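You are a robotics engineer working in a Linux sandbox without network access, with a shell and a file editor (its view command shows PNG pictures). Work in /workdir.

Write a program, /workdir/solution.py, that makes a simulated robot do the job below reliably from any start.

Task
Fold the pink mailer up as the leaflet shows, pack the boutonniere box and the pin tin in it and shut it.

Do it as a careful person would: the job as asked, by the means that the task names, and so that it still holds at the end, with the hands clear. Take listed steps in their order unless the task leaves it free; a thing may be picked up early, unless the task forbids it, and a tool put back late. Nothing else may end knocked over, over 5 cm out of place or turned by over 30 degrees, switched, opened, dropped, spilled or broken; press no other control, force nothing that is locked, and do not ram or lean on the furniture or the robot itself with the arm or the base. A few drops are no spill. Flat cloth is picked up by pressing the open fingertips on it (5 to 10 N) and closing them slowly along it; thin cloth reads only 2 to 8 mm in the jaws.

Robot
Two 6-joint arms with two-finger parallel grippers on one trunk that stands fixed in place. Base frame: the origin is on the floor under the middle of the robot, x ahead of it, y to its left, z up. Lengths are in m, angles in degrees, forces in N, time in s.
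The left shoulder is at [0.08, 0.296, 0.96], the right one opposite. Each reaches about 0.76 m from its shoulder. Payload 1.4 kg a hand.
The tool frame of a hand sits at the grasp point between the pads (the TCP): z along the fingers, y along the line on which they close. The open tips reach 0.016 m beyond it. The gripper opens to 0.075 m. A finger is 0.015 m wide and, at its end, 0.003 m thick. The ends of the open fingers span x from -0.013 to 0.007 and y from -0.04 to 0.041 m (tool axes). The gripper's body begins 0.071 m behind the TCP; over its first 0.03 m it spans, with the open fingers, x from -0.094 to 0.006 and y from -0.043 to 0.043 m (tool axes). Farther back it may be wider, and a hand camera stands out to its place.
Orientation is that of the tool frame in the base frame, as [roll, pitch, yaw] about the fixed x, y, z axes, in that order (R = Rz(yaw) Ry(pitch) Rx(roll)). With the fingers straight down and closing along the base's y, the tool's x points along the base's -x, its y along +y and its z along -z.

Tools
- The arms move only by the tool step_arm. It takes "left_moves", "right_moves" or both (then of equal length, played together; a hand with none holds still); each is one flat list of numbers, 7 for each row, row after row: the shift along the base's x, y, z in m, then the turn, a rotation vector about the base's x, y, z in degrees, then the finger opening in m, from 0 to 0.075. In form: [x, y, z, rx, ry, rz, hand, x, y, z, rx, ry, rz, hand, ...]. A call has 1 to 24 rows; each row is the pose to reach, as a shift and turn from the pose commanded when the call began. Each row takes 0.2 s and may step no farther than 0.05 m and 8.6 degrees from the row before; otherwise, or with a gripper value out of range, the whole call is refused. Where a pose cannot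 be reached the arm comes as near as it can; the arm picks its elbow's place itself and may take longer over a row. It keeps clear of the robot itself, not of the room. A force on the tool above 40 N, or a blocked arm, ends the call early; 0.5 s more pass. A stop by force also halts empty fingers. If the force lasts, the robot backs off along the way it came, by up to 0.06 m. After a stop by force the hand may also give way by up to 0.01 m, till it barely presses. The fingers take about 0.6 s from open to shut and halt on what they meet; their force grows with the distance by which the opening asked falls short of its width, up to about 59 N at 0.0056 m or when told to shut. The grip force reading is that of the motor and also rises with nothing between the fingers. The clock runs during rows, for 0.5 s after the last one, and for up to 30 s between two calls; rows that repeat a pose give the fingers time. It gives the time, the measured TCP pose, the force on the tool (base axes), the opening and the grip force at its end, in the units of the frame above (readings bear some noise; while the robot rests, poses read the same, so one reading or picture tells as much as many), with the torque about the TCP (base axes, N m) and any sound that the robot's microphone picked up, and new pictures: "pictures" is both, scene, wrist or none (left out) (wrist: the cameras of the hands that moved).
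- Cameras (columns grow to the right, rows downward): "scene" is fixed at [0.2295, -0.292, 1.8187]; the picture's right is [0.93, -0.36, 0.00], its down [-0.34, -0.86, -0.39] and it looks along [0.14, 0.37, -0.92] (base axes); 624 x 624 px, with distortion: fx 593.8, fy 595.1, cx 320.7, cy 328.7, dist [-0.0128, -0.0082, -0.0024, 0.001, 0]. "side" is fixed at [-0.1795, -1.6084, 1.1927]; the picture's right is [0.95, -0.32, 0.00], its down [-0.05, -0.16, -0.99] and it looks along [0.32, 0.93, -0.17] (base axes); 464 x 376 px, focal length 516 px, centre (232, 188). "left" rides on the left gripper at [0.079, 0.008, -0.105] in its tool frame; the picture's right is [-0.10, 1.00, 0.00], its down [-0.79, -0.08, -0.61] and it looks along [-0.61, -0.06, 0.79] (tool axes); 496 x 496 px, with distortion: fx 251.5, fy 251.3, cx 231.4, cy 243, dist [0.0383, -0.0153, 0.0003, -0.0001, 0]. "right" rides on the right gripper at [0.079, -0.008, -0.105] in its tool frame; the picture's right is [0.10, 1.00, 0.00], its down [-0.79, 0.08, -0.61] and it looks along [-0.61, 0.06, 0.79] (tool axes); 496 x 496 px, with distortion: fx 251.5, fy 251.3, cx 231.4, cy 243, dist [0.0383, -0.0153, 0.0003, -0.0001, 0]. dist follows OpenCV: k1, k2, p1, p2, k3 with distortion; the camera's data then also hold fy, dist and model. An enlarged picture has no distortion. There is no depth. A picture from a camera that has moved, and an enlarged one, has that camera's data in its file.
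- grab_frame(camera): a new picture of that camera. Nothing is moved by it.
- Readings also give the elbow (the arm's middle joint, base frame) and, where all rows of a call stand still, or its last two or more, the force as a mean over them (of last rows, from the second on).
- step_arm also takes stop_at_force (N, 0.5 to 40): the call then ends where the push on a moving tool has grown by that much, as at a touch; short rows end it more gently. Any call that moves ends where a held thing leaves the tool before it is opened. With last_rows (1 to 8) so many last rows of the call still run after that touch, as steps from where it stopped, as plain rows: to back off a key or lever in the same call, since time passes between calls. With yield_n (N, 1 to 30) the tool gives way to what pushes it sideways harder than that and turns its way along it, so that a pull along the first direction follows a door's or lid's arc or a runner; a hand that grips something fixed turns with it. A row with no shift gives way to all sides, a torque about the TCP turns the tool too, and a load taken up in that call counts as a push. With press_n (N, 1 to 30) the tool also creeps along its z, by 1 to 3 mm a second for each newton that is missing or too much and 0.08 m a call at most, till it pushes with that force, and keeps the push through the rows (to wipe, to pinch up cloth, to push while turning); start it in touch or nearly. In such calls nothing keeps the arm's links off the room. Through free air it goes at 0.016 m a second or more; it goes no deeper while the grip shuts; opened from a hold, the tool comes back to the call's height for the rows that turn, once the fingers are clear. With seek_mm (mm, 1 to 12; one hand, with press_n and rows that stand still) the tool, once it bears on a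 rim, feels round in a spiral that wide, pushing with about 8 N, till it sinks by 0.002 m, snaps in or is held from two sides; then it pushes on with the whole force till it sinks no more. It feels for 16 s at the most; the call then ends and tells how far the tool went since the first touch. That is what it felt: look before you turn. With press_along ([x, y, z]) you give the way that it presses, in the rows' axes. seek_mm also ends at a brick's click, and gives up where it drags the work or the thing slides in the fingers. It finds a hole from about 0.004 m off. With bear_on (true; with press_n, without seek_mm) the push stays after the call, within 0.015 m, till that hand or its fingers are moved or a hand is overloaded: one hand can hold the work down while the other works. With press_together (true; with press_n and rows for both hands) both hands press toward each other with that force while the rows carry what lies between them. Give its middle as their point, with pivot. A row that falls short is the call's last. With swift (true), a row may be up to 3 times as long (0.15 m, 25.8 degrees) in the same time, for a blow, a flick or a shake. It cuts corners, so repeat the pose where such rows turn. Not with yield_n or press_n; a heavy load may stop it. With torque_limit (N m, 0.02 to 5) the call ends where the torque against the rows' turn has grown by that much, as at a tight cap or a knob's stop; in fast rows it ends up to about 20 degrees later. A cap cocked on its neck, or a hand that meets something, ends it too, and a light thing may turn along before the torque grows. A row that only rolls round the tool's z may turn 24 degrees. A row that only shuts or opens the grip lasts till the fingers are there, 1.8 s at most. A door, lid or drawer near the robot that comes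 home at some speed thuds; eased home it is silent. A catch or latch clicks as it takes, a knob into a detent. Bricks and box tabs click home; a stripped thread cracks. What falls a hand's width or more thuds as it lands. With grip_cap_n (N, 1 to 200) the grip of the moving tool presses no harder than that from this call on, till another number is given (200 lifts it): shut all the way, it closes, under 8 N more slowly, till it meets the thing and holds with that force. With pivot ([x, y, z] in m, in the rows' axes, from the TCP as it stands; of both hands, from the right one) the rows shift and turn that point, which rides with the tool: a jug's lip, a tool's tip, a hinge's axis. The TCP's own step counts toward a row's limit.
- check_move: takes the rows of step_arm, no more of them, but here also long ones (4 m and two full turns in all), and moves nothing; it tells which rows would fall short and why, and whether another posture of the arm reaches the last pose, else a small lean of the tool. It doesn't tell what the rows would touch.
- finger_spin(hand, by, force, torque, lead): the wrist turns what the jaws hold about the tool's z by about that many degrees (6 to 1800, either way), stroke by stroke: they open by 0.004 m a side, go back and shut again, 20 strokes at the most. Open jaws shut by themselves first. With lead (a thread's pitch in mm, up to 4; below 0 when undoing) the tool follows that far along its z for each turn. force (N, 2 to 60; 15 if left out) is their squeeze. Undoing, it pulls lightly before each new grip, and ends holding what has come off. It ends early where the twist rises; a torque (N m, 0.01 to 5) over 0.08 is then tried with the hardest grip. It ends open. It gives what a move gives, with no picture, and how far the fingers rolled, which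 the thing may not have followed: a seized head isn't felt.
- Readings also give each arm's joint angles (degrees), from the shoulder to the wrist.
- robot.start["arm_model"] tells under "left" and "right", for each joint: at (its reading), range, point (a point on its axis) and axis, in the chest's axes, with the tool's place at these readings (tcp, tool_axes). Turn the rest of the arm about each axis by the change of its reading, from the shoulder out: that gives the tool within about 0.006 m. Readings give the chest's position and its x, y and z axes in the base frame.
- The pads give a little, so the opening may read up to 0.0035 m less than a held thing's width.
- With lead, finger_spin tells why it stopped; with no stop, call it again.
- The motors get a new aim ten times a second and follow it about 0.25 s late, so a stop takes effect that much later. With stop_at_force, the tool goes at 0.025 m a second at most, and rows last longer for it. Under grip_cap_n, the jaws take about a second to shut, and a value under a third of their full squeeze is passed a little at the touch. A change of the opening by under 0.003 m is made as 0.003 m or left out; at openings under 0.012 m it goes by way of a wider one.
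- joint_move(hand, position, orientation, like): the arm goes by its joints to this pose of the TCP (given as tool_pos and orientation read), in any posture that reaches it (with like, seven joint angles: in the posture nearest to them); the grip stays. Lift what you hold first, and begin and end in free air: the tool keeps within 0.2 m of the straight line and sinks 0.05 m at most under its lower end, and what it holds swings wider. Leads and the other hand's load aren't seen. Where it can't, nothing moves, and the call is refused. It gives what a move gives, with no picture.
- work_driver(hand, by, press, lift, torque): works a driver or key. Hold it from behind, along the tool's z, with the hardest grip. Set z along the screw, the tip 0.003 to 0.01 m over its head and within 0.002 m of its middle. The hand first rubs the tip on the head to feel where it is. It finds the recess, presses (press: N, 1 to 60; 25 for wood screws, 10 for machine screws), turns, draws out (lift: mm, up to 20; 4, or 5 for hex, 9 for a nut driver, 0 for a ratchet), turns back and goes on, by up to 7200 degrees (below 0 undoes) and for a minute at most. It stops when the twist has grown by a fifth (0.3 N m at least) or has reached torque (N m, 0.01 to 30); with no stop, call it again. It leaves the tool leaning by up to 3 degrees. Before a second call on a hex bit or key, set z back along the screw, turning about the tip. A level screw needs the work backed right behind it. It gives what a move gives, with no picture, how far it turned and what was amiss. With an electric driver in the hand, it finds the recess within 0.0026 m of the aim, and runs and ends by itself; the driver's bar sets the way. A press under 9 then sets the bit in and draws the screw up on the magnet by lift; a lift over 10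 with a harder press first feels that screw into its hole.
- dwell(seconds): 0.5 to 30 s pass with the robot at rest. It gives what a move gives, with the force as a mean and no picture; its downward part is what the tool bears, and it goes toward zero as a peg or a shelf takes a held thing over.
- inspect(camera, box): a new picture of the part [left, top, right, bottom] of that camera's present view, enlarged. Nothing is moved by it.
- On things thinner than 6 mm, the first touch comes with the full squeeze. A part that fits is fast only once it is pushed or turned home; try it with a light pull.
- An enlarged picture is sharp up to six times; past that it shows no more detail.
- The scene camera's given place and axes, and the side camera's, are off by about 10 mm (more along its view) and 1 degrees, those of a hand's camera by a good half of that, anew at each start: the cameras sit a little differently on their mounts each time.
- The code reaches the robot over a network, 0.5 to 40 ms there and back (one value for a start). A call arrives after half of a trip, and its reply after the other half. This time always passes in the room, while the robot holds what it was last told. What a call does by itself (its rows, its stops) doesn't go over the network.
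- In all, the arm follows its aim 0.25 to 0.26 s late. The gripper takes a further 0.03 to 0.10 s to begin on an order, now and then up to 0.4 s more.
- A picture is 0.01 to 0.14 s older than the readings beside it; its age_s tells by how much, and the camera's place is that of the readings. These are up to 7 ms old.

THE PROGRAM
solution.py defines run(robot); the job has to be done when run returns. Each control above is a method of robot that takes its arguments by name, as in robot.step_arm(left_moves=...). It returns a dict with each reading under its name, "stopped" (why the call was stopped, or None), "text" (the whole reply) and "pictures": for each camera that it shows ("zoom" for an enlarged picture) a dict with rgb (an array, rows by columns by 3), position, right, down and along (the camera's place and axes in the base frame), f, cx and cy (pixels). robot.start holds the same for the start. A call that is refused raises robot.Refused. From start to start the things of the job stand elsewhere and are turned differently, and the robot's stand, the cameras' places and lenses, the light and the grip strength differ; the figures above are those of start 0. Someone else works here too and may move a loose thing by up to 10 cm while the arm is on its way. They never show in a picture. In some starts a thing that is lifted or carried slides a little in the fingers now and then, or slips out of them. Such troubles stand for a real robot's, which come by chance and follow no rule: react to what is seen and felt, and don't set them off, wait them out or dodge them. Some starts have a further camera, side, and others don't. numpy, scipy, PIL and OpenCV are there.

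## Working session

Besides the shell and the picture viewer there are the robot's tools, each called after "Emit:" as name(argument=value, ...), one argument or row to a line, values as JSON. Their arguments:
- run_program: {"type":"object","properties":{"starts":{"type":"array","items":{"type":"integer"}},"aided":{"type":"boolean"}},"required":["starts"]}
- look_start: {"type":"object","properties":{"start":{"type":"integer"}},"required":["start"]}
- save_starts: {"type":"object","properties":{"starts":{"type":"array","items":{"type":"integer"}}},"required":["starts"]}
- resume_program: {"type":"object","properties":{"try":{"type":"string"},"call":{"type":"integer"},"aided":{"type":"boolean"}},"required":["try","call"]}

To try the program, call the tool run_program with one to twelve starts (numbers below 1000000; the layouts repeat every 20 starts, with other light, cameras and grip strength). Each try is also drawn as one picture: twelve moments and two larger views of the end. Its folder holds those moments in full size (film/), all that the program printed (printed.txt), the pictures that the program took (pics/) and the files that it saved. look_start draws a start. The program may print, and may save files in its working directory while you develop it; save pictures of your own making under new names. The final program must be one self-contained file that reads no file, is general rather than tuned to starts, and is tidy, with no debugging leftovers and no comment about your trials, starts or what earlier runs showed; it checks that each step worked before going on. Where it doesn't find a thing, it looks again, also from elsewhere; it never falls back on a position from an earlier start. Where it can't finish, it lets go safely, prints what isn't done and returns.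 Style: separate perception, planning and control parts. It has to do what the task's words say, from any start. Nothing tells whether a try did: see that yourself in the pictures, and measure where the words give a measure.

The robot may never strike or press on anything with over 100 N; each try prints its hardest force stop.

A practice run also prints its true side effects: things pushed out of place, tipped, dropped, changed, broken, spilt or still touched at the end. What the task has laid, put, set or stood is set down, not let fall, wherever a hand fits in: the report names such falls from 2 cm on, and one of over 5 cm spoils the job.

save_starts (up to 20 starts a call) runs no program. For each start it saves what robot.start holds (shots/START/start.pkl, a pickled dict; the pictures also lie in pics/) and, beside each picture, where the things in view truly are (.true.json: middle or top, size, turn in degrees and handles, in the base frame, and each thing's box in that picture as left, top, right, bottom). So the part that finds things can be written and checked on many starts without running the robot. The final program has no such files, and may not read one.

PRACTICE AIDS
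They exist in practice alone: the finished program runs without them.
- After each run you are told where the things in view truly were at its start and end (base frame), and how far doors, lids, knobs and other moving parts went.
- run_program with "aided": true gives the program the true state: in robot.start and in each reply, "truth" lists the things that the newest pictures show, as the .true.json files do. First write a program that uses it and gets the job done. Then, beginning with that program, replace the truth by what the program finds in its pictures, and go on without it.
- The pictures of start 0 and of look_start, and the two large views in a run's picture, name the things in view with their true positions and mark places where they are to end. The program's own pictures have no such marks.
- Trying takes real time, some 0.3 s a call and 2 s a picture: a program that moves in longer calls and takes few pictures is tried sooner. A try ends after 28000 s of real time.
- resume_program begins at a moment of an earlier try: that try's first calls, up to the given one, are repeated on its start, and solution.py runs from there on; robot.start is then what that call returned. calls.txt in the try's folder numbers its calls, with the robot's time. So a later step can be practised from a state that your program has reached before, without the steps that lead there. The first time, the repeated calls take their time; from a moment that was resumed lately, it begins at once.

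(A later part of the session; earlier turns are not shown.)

View /workdir/v/a.png

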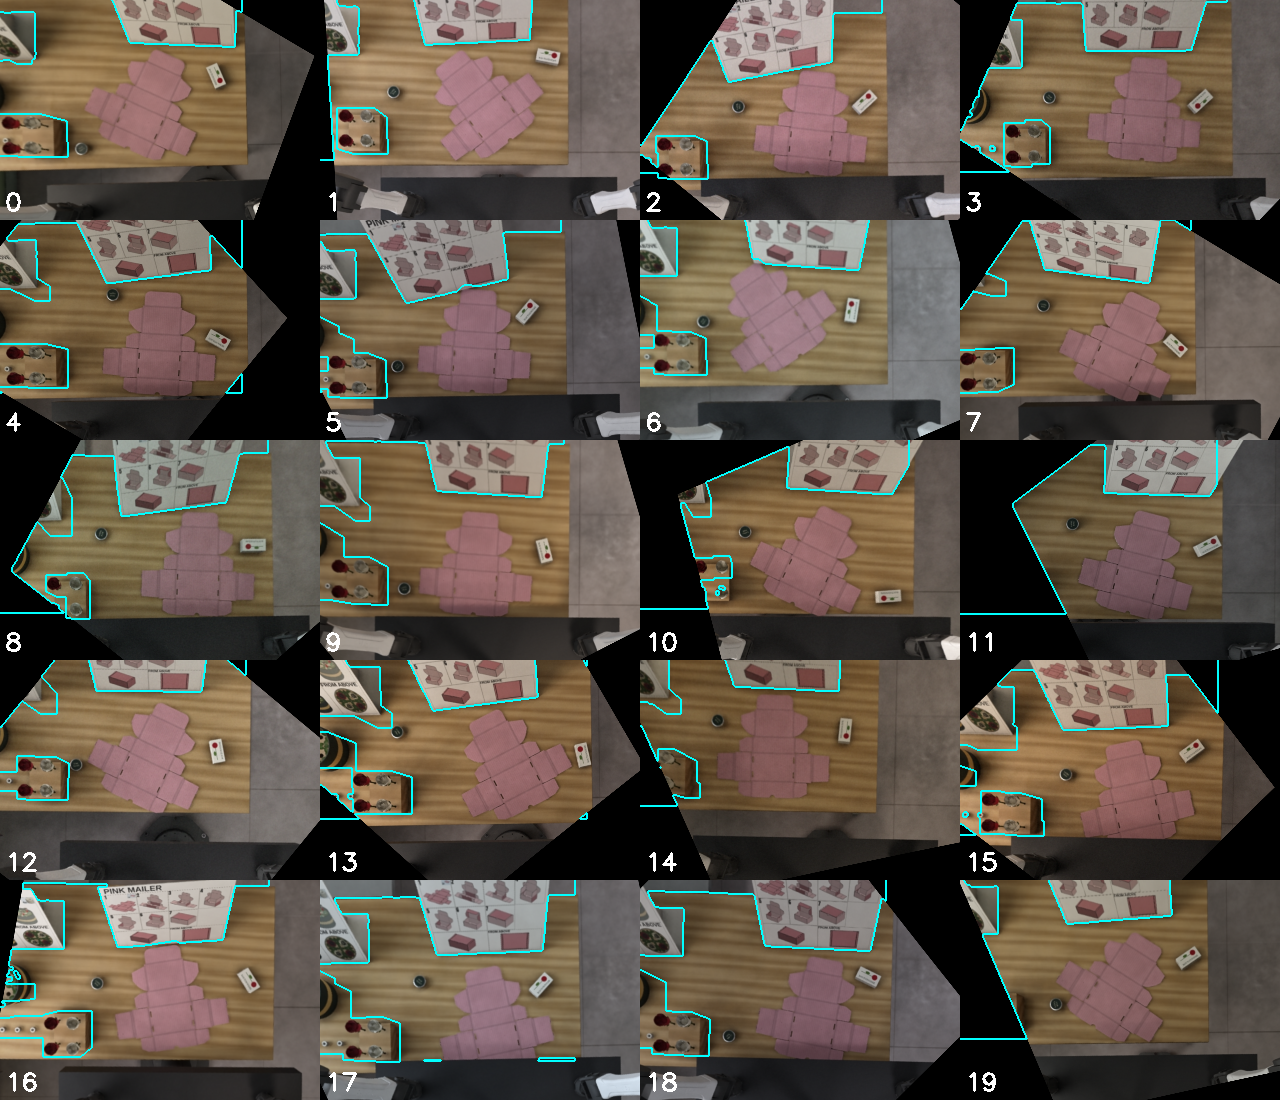

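```bash
cd /workdir && ls && wc -l src/*.py && cat src/c_plan.py
```

```text
__pycache__
a1.txt
a2.txt
a3.txt
a4.txt
angles.pkl
build.py
cal14.pkl
cal3.pkl
calfit.py
calfit2.py
clear.py
dev.py
dv.py
ed.py
exp.py
fit14.pkl
fit3.pkl
geo.py
gr.py
h2.py
l2.sh
last.sh
lay.py
lg.sh
lib.py
mock.py
model.py
mont.py
ops.py
p1.py
pics
rect.py
remap.py
runs
search.py
shots
snap.py
solution.py
src
src_069
src_070
start0
t.py
t2.py
t3.py
t_bl.py
t_blk.py
t_f.py
t_fore.py
t_fore2.py
t_hold.py
t_reach.py
t_v.py
tips.py
top.py
v
vis0.py
wrap.py
   288 src/a_models.py
   677 src/b_percept.py
   461 src/c_plan.py
   214 src/d_control.py
   831 src/e_job.py
  2471 total
from b_percept import *

# ======================================================================================
# Planning
# ======================================================================================

WORLD = vec(0, 0, 0)


class Aim(NamedTuple):
    """Where the fingertips are to be, in the frame of the mailer unless another is named.
    finger picks the pad on that side of the tool's y, or with 0 the point between the two;
    jaws is the opening to ask for where it is to fall short of the width."""
    tip: np.ndarray
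    axes: np.ndarray
    width: float = 0.0
    finger: int = 0
    force: tuple = (0, 0, 0)
    jaws: float = None

    def plus(self, *shift):
        return self._replace(tip=self.tip + shift)

    def back(self, distance):
        return self._replace(tip=self.tip - self.axes[:, 2] * distance)

    def level(self, z):
        return self._replace(tip=vec(*self.tip[:2], z))

    def pushing(self, force):
        return self._replace(force=tuple(force))

    def opened(self, width):
        return self._replace(width=width, jaws=None)

    def riding(self, panel, before, after):
        """This aim, fixed to a panel while the hinges go from some angles to others."""
        (R0, t0), (R1, t1) = panel_frame(before, panel), panel_frame(after, panel)
        return self._replace(tip=R1 @ R0.T @ (self.tip - t0) + t1, axes=R1 @ R0.T @ self.axes)

    def tool(self, frame):
        """The TCP and the tool's axes in the base frame."""
        R = rz(frame[2]) @ self.axes
        return to_world(frame, self.tip) - R @ [0, self.finger * self.width / 2, TIP], R

    def hand(self, frame):
        p, R = self.tool(frame)
        return p + (hand_points(self.width) + TIP * UP) @ R.T


def sin(a):
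    return np.sin(np.radians(a))


def cos(a):
    return np.cos(np.radians(a))


def standoff(axes, normal):
    """From a face to the middle of a fingertip whose corner touches it."""
    return normal * (6 * abs(axes[:, 0] @ normal) + 2 * abs(axes[:, 1] @ normal))


def near_finger(axes):
    """Which finger is nearer to the robot when the jaws close along X."""
    return -int(np.sign(axes[0, 1]))


def side_of(flap):
    return LEFT if flap[0] == "l" else RIGHT


# ---- Fingertip paths. Pads stick to card, so each path follows the arc of what it touches.


def prise_path(flap, hand, back):
    """One fingertip stands inside a flat flap's hinge, the other pinches the flap's cut edge,
    and the hand rolls about the first. Gives the path over the roll, and the span pinched."""
    if flap == "F":
        stand, out, axes, span = (-51.5, 45 * SIDE[hand]), vec(-1, 0, 0), jaws_along(hand, 10), 69.5
    else:
        s = SIDE[side_of(flap)]
        stand, span = ((187, 63.5 * s), 69.3) if flap[1] == "W" else ((0, 153.5 * s), 68.7)
        out, axes = vec(0, s, 0), jaws_across(hand, back)
    finger = -int(np.sign(axes[:, 1] @ out))

    def path(roll):
        return Aim(vec(*stand, CARD + 6 * abs(axes[2, 0])), rotation(np.cross(out, UP) * roll) @ axes, OPEN, finger)
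    return path, span


def scoop_path(flap, angle, back):
    """The lower finger goes under a raised side flap and lifts it between the closing jaws."""
    hand = side_of(flap)
    s, axes = SIDE[hand], jaws_across(hand, back, 50)
    edge = vec(187, 132.8 * s, 0) if flap[1] == "W" else vec(0, 222.2 * s, 0)
    depth = np.clip((on_panel({flap: angle}, flap, edge)[2] - 8) / sin(40), 6, 24)

    def path(u):
        now = angle + (40 - angle) * u
        tip = on_panel({flap: now}, flap, edge) - depth * vec(0, s * cos(40), sin(40))
        return Aim(tip, axes, 30 - 26 * u, s)
    return path


def lift_path(held, wing, angles):
    """The hand that holds a wing swings the lid about the back wall's hinge."""
    before = angles | {wing: 40}

    def path(a):
        return held.riding(wing, before, {"B": a, wing: np.interp(a, [25, 45, 70], [40, 56, 32])})
    return path


def behind_lid(hand, wall):
    """A shut finger behind a lid that leans at an angle, round the back wall's hinge: the path,
    the place beside the lid from which it comes in, and the angle at which it starts."""
    radius, y, back, lag = (102, 62, 5, 9) if wall < 40 else (85, 55, 9, 15)

    def path(a):
        return Aim(vec(56.4 + radius * cos(a) + 7 * sin(a), y * SIDE[hand], radius * sin(a) - 3 * cos(a)),
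                   jaws_across(hand, back, np.interp(a, [11, 17, 38], [62, 68, 55])))
    return path, path(wall - lag).plus(0, (190 - y) * SIDE[hand], 0), wall - lag


def front_path(hand, angle):
    """The nearer finger under the front wall's edge, then on its face, round its hinge."""
    axes, y = jaws_along(hand, 28, 28), 60 * SIDE[hand]
    depth = min((on_panel({"F": angle}, "F", [-121, y, 0])[2] - 10) / -axes[2, 2], 20)

    def path(a):
        if a < 62:
            tip = on_panel({"F": a}, "F", [-121, y, 0]) + axes[:, 2] * depth
        else:
            tip = on_panel({"F": a}, "F", [-121 + depth * cos(28), y + axes[1, 2] * depth, 0])
        return Aim(tip, axes, np.interp(a, [30, 70], [36, 22]), near_finger(axes))
    return path


EAR_POSTURES = {
    "F": ([-22, 10, 60, 120, 160], [(38, 38, -35), (28, 40, -35), (18, 40, -42), (14, 42, -42), (4, 42, -42)]),
    "B": ([-15, 30, 90, 120, 160], [(-12, 48, 35), (-8, 50, 25), (8, 60, 0), (20, 63, 0), (33, 66, 0)]),
}


def ear_path(hand, wall, angles):
    """A shut finger on an ear's outer face; the postures (yaw, lean out, roll) clear the walls."""
    ear, s, (stages, postures) = hand[0] + wall + "E", SIDE[hand], EAR_POSTURES[wall]

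    def path(a):
        now = {ear: a, wall: np.interp(a, [0, 40, 90, 150], [angles[wall], 87, 87, 80])}
        yaw, out, roll = (np.interp(a, stages, column) * s for column in zip(*postures))
        axes = rz(yaw) @ rx(-out) @ rz(-roll) @ DOWN
        tip = on_panel(now, ear, [76.4 if wall == "B" else -76.4, 129 * s, 0])
        return Aim(tip + standoff(axes, outside(now, ear)), axes)
    return path


def wall_path(hand, stages):
    """The inboard finger on the inner wall's outer face. Each stage: the angles of outer wall, top
    and inner wall, the finger's distance from the last hinge, the hand's lean out and back, and
    its opening. The outboard finger keeps outside the outer wall."""
    s, names = SIDE[hand], [hand[0] + k for k in "OTI"]

    def path(u):
        *folds, radius, out, back, width = blend(stages, u)
        now, axes = dict(zip(names, folds)), jaws_across(hand, back, out)
        slant, depth = max(0, 100 - out - sum(folds)), 62 - radius
        tip = on_panel(now, names[2], [-12, s * (222.2 - depth * cos(slant)), -depth * sin(slant)])
        tip = tip + standoff(axes, outside(now, names[2]))
        normal = outside(now, names[0])
        gap = (on_panel(now, names[0], [0, 100 * s, 0]) - tip) @ normal / (s * axes[:, 1] @ normal)
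        return Aim(vec(*tip[:2], max(tip[2], 8)), axes, min(OPEN, max(width, gap)) if width else 0, -s)
    return path


def raise_stages(inner):
    return [(0, 0, inner, 49, 50, 0, 0), (15, 4, inner + 8, 49, 50, 0, 0), (40, 8, inner + 13, 49, 50, 10, 0),
            (65, 8, inner + 13, 49, 50, 15, 0), (88, 8, inner + 13, 49, 48, 20, 0)]


def crease_stages(outer, top, inner):
    """The finger bears close to the top and drags away from it, so that the top's hinge yields
    rather than the inner wall's. The way back leads to where the wall springs."""
    j = inner + 6
    return [(outer - 8, top, inner, 7, 50, 15, 0), (outer, top, inner, 7, 50, 15, 0),
            ((outer + 90) / 2, top + 5, j, 7, 50, 15, 0), (90, top + 10, j, 8, 50, 15, 0),
            (90, max(40, top + 15), j, 10, 48, 18, 0), (90, max(60, top + 20), j, 12, 42, 20, 0),
            (90, 80, j, 14, 35, 22, 0), (90, 98, j, 15, 30, 22, 0), (90, 75, j, 15, 35, 22, 0),
            (75, 60, j - 4, 15, 45, 18, 0), (60, 55, inner, 15, 50, 15, 0), (45, 50, inner, 15, 50, 15, 0),
            (35, 45, inner, 15, 50, 15, 0)]


def roll_stages(outer, top, inner):
    """A wall that has been rolled before is too flat on top to be drawn up by the inboard finger;
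    the outboard one then pushes the outer wall."""
    end = [(90, 80, 86, 49, 7, 30, 28), (90, 76, 96, 49, 4, 30, 18)]
    if top + inner > 92:
        start = [(a, top, inner + more, 46, 96 - a + (90 - a) / 5, 25, 1)
                 for a, more in ((outer - 6, 0), (outer, 0), ((outer + 90) / 2, 2), (88, 4))]
        return start + [(90, top + (84 - top) * u, inner + (80 - inner) * u, 48, 6, 28, 1) for u in (0.3, 0.6, 0.9)] + end
    return [(outer - 8, top, inner, 49, 42, 20, 75), (outer, top, inner, 49, 42, 20, 75),
            ((outer + 90) / 2, top + 5, inner + 4, 49, 38, 22, 75), (88, top + 10, inner + 8, 49, 32, 25, 75),
            (90, 78, inner + 16, 49, 26, 28, 75), (90, 84, max(54, inner + 20), 49, 20, 30, 64),
            (90, 84, max(72, inner + 24), 49, 12, 30, 44), *end]


def unwing_path(hand, angles):
    """A shut finger pushes a wing that stands in the side wall's way back past flat."""
    wing = hand[0] + "W"

    def path(u):
        now = {"B": angles["B"], "L": angles["L"] - 22 * u, wing: angles[wing] + (-20 - angles[wing]) * u}
        return Aim(on_panel(now, wing, [187, 122 * SIDE[hand], 2 * CARD]), jaws_along(hand, 55, 20))
    return path


def wing_path(hand, angles):
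    """The nearer finger folds a wing of the upright lid; the other then comes behind the lid."""
    wing, axes = hand[0] + "W", jaws_along(hand, 58, -2)

    def path(a):
        give = np.interp(a, [0, 20, 60, 100, 130, 160], [0, 10, 7, 0, -2, 0])
        now = {"B": angles["B"], "L": angles["L"] + give, wing: a}
        tip = on_panel(now, wing, [186, 117.3 * SIDE[hand], 0]) + standoff(axes, outside(now, wing))
        behind = on_panel(now, "L", [186, 0, 0])[0] + np.interp(a, [90, 125, 145], [25, 10, 0])
        return Aim(tip, axes, np.clip(behind - tip[0], 10, OPEN), near_finger(axes))
    return path


def tuck_grip(hand, lid, tuck):
    """Both pads flat on the tuck."""
    tip = on_panel({"B": 90, "L": lid, "K": tuck}, "K", [265.8, 25 * SIDE[hand], CARD / 2])
    return Aim(tip, ry(-lid - tuck) @ jaws_along(hand, 45))


def shut_path(hand, lid, tuck):
    """The nearer finger folds the tuck past square while the other comes behind the lid; pinched
    so, the lid swings down and the tuck passes inside the front wall. Each stage: the angles
    of lid and tuck, the rear finger's gap, and the pushes of the two fingers."""
    def least(floor, more):
        return max(floor, lid + more)

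    stages = [(lid, tuck, 22, 0, 0), (lid + 7, tuck + 8, 18, 1.5, 0), (least(12, 8), max(78, tuck + 14), 14, 3, 0),
              (least(11, 7), max(92, tuck + 20), 9, 3.5, 0), (least(9, 5), 108, 4, 3.5, 0),
              (least(9, 5), 126, 0, 3.5, 3), (least(25, 8), 126, 0, 3.5, 8), (least(40, 10), 126, 0, 3.5, 8),
              (52, 124, 0, 3.5, 8), (62, 120, 0, 3.5, 8), (70, 114, 0, 3.5, 8)]

    def path(u):
        swing, fold, gap, front, rear = blend(stages, u)
        now = {"B": 90.5, "L": swing, "K": fold}
        tip = on_panel(now, "K", [269.8, -5 * SIDE[hand], 0])
        span = on_panel(now, "L", [203.8, 0, -gap]) - tip
        back = np.clip(np.degrees(np.arctan2(span[2], span[0])), -8, 46)
        axes, normal = jaws_along(hand, 45, back), outside(now, "L")
        width = min(OPEN, span @ normal / (vec(cos(back), 0, sin(back)) @ normal))
        return Aim(tip + 4.2 * vec(-sin(back), 0, cos(back)), axes, width, near_finger(axes),
                   tuple(-outside(now, "K") * front - normal * rear))
    return path


def lid_home_path(hand, width):
    """The rear finger takes the lid on down while the other swings clear of the front wall."""
    def path(a):
        now = {"B": 90.5, "L": a}
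        axes, normal = jaws_along(hand, 45, np.interp(a, [70, 78], [46, 4])), outside(now, "L")
        return Aim(on_panel(now, "L", [203.8, -5 * SIDE[hand], 0]) + normal * 3, axes,
                   np.interp(a, [70, 78], [width, 54]), -near_finger(axes), tuple(-normal * 5))
    return path


# ---- Room for the hands, and where things are to lie


def thing_points(thing, pose):
    rim = thing.rim()[0]
    return to_world(pose, np.vstack([rim, rim + thing.height * UP]))


def grasp(thing, place, yaw, back):
    return Aim(vec(*place[:2], thing.hold), rz(yaw) @ jaws_across(thing.packer, back), OPEN)


def raised(pose, angles):
    """The points of the card that stand up from the table, or None."""
    points = card_points(pose, angles)
    points = points[points[:, 2] > TABLE + 35]
    return points if len(points) else None


def near_pose(pose, goal, shift, turn):
    return norm((pose - goal)[:2]) < shift and abs(pose[2] - goal[2]) < turn


def glide(start, goal, count):
    """Poses on the straight way from one to another."""
    return [start + (goal - start) * u for u in np.linspace(0, 1, count)]


class Slide(NamedTuple):
    """How the flat blank is brought before the robot: the flap that serves as its handle, the
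    hand that prises it, the leans back for prising and for holding, and where it is slid to."""
    flap: str
    priser: str
    prise_back: float
    hold_back: float
    goal: np.ndarray


class Planner:
    """Chooses postures and places from the arms' reach and the map of the table."""

    def __init__(self, belief, room):
        self.belief, self.chains, self.room = belief, belief.chains, room
        self.home = vec(425, np.clip(room.right + 255, -10, 45), 0)

    def body(self, hand, aim, frame):
        """Points on the hand and the wrist."""
        chain = self.chains[hand]
        return np.vstack([aim.hand(frame), chain.housing(chain.inverse(*aim.tool(frame))[0])])

    def margin(self, hand, aim, frame, obstacles=None):
        """The least room in mm that a pose leaves."""
        points, (q, p, R) = self.body(hand, aim, frame), self.belief.command(hand, *aim.tool(frame), rounds=1)
        trunk = norm(np.c_[points[:, 0] - 150, np.abs(points[:, 2] - 850) - 22].clip(0), 1).min()
        rooms = [self.chains[hand].slack(p, R, q), trunk - 26, self.room.clearance(points).min()]
        if obstacles is not None:
            rooms.append(norm(points[:, None] - obstacles[None], 2).min() - 12)
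        return min(rooms)

    def farthest(self, start, goal, angles, aims=()):
        """The goal, drawn back toward the robot till the card and the hands at their aims clear
        the leaflet all the way."""
        def room(pose):
            points = to_world(pose, np.vstack([on_panel(angles, k, corner_points(k)) for k in ("K", "lW", "rW")]))
            return self.room.clearance(np.vstack([points, *(self.body(*aim, pose) for aim in aims)])).min()

        goal, need = goal.copy(), min(8, room(start) - 2)
        while goal[0] > 275 and min(map(room, glide(start, goal, 8)[1:])) < need:
            goal[0] -= 5
        return goal

    def best_back(self, hand, aims, backs, liked, obstacles=None):
        """Of the leans back, the one that leaves most room; aims gives (aim, frame) pairs for one."""
        rooms = [min(self.margin(hand, aim, frame, obstacles) for aim, frame in aims(back)) for back in backs]
        return max((min(room, 30) - abs(back - liked) / 6, back) for room, back in zip(rooms, backs))

    def prise(self, flap, pose, angles):
        """Room, lean back and hand for prising a flap."""
        def aims(back):
            return [(prise_path(flap, hand, back)[0](roll), pose) for roll in (-3, 16, 34)]

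        choices = []
        for hand in SIDE:
            room, back = self.best_back(hand, aims, (-10, 0, 10, 20, 30, 38), 12, raised(pose, angles))
            choices.append((room - 3 * (hand != side_of(flap)), back, hand))
        return max(choices)

    def lift(self, wing, pose):
        """The lean back for holding a wing, and the angle to which the wrist can then lift the lid."""
        def top(back):
            scoop = scoop_path(wing, 20, back)
            if self.margin(side_of(wing), scoop(0), pose) < 4:
                return 0
            path = lift_path(scoop(1), wing, {})
            return next((a - 5 for a in range(50, 86, 5) if self.margin(side_of(wing), path(a), pose) < 10), 85)

        angle, back = max((top(back), back) for back in (-8, -4, 0, 6))
        return back, max(angle, 55)

    def slides(self, pose, goal, angles, flaps):
        """The ways to slide the mailer by one of some flaps, each with the room it leaves, best first."""
        def aims(back):
            path = scoop_path(flap, 20, back)
            return [(path(0).plus(0, 25 * SIDE[side_of(flap)], 0), pose), (path(1), pose), (path(1), goal)]

        choices = []
        for flap in flaps:
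            room, prise_back, priser = self.prise(flap, pose, angles)
            hold_room, hold_back = self.best_back(side_of(flap), aims, (-8, 0, 8, 16), 4)
            choices.append((min(room, hold_room), Slide(flap, priser, prise_back, hold_back, goal)))
        return sorted(choices, key=lambda choice: -choice[0])

    def arrange(self, pose, lifter, places):
        """How to bring the flat blank before the robot, or None if it lies there, and the places to
        which things must first be moved. The right wing is the last choice, as the box needs that side."""
        goal = self.farthest(pose, vec(370, *self.home[1:]), {})
        placed, plans = near_pose(pose, goal, 22, 5), []
        flaps = [lifter[0] + "W"] if placed else ["lW", "lI", "rI", "rW"]
        for room, slide in self.slides(pose, pose if placed else goal, {}, flaps):
            area = self.work_area(pose, slide)
            moves = {thing: next(self.parking(thing, area), None)
                     for thing, place in places.items() if not self.may_stay(thing, place, area)}
            merit = min(room, 16) - sum(2 if spot is not None else 25 for spot in moves.values()) - 6 * (slide.flap == "rW")
            plans.append((merit, None if placed else slide, {k: v for k, v in moves.items() if v is not None}))
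        return max(plans, key=lambda plan: plan[0])[1:]

    def work_area(self, pose, slide):
        """Signed distance from all that the blank and the fingers sweep close above the table."""
        swept = np.zeros(self.room.bare.shape, np.uint8)
        way, wing = glide(pose, slide.goal, 12), side_of(slide.flap) if slide.flap[1] == "W" else LEFT
        for place in way + glide(slide.goal, self.home, 6):
            for name in NAMES:
                if place[0] <= max(pose[0], slide.goal[0]) or "L" not in lineage(name):
                    self.room.paint(swept, to_world(place, corner_points(name)))
        scoop = scoop_path(slide.flap, 20, slide.hold_back)
        aims = [(scoop(1), place) for place in way] + [(behind_lid(wing, 24)[1], slide.goal)]
        aims += [(scoop(0).plus(0, 25 * SIDE[side_of(slide.flap)], 0), pose),
                 (prise_path(slide.flap, slide.priser, slide.prise_back)[0](0), pose),
                 (prise_path(wing[0] + "W", wing, 30)[0](0), slide.goal)]
        for hand in SIDE:
            aims.append((wall_path(hand, raise_stages(16))(0).plus(0, 20 * SIDE[hand], 0), self.home))
        for aim, frame in aims:
            points = aim.hand(frame)
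            self.room.paint(swept, points[points[:, 2] < TABLE + 36])
        return self.room.distances(swept == 0)

    def grasps(self, thing, pose, backs, obstacles=None):
        """Grasps of a thing, best first: room, yaw and lean back."""
        hand, found = thing.packer, []
        for yaw in range(-100, 101, 20) if thing.round else [wrap(pose[2], 180) + k for k in (-180, 0, 180)]:
            for back in backs if abs(yaw) < 150 else []:
                aim = grasp(thing, pose, yaw, back)
                room = min(self.margin(hand, aim.plus(0, 0, up), WORLD, obstacles) for up in (0, 70))
                found.append((min(room, 35) - abs(yaw) / 30 - abs(back - 20) / 30, yaw, back))
        return sorted(found, reverse=True)

    def is_far(self, thing, pose):
        return norm(pose[:2] - self.chains[thing.packer].points[1, :2]) > 525

    def hook(self, thing, pose):
        """Fingertips behind a thing, and where they draw it to."""
        away = np.r_[pose[:2] - self.chains[thing.packer].points[1, :2], 0]
        yaw = np.degrees(np.arctan2(away[1], away[0]))
        yaw += 0 if thing.round else wrap(pose[2] - yaw, 90)
        depth = to_local((*pose[:2], yaw), thing_points(thing, pose))[:, 0].max()
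        hook = Aim(vec(*pose[:2], 11) + rz(yaw)[:, 0] * (depth + 30), rz(yaw) @ jaws_across(thing.packer, 40), 32)
        return hook, hook.plus(*away * -75 / norm(away))

    def standing_card(self):
        angles = dict.fromkeys(HINGES, 90) | dict.fromkeys(("L", "K", "lW", "rW"), 0)
        return card_points(self.home, angles)

    def may_stay(self, thing, pose, area):
        """Whether a thing lies out of the way and can be packed from there."""
        return (self.room.read(area, thing_points(thing, pose)).min() > 2
                and self.grasps(thing, pose, [35], self.standing_card())[0][0] > 4)

    def parking(self, thing, area):
        """Places for a thing beside the mailer, from the handiest on."""
        s, support = SIDE[thing.packer], self.room.distances(self.room.bare)
        spots = np.array([(x, self.home[1] + s * y, yaw) for x in range(300, 661, 12) for y in range(165, 400, 12)
                          for yaw in ([0] if thing.round else (0, 30, -30))], float)
        costs = norm(spots - [550, self.home[1] + s * 235, 0], 1)
        for i, spot in enumerate(spots):
            rim = to_world(spot, thing.rim()[0][::3])
            room = min(self.room.read(area, rim).min() - 4, self.room.read(support, rim).min())
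            costs[i] += 8 * max(0, 14 - room) if room > 0 else np.inf
        for i in np.argsort(costs)[:60]:
            if costs[i] < np.inf and self.grasps(thing, spots[i], [35], self.standing_card())[0][0] > 10:
                yield spots[i]
```

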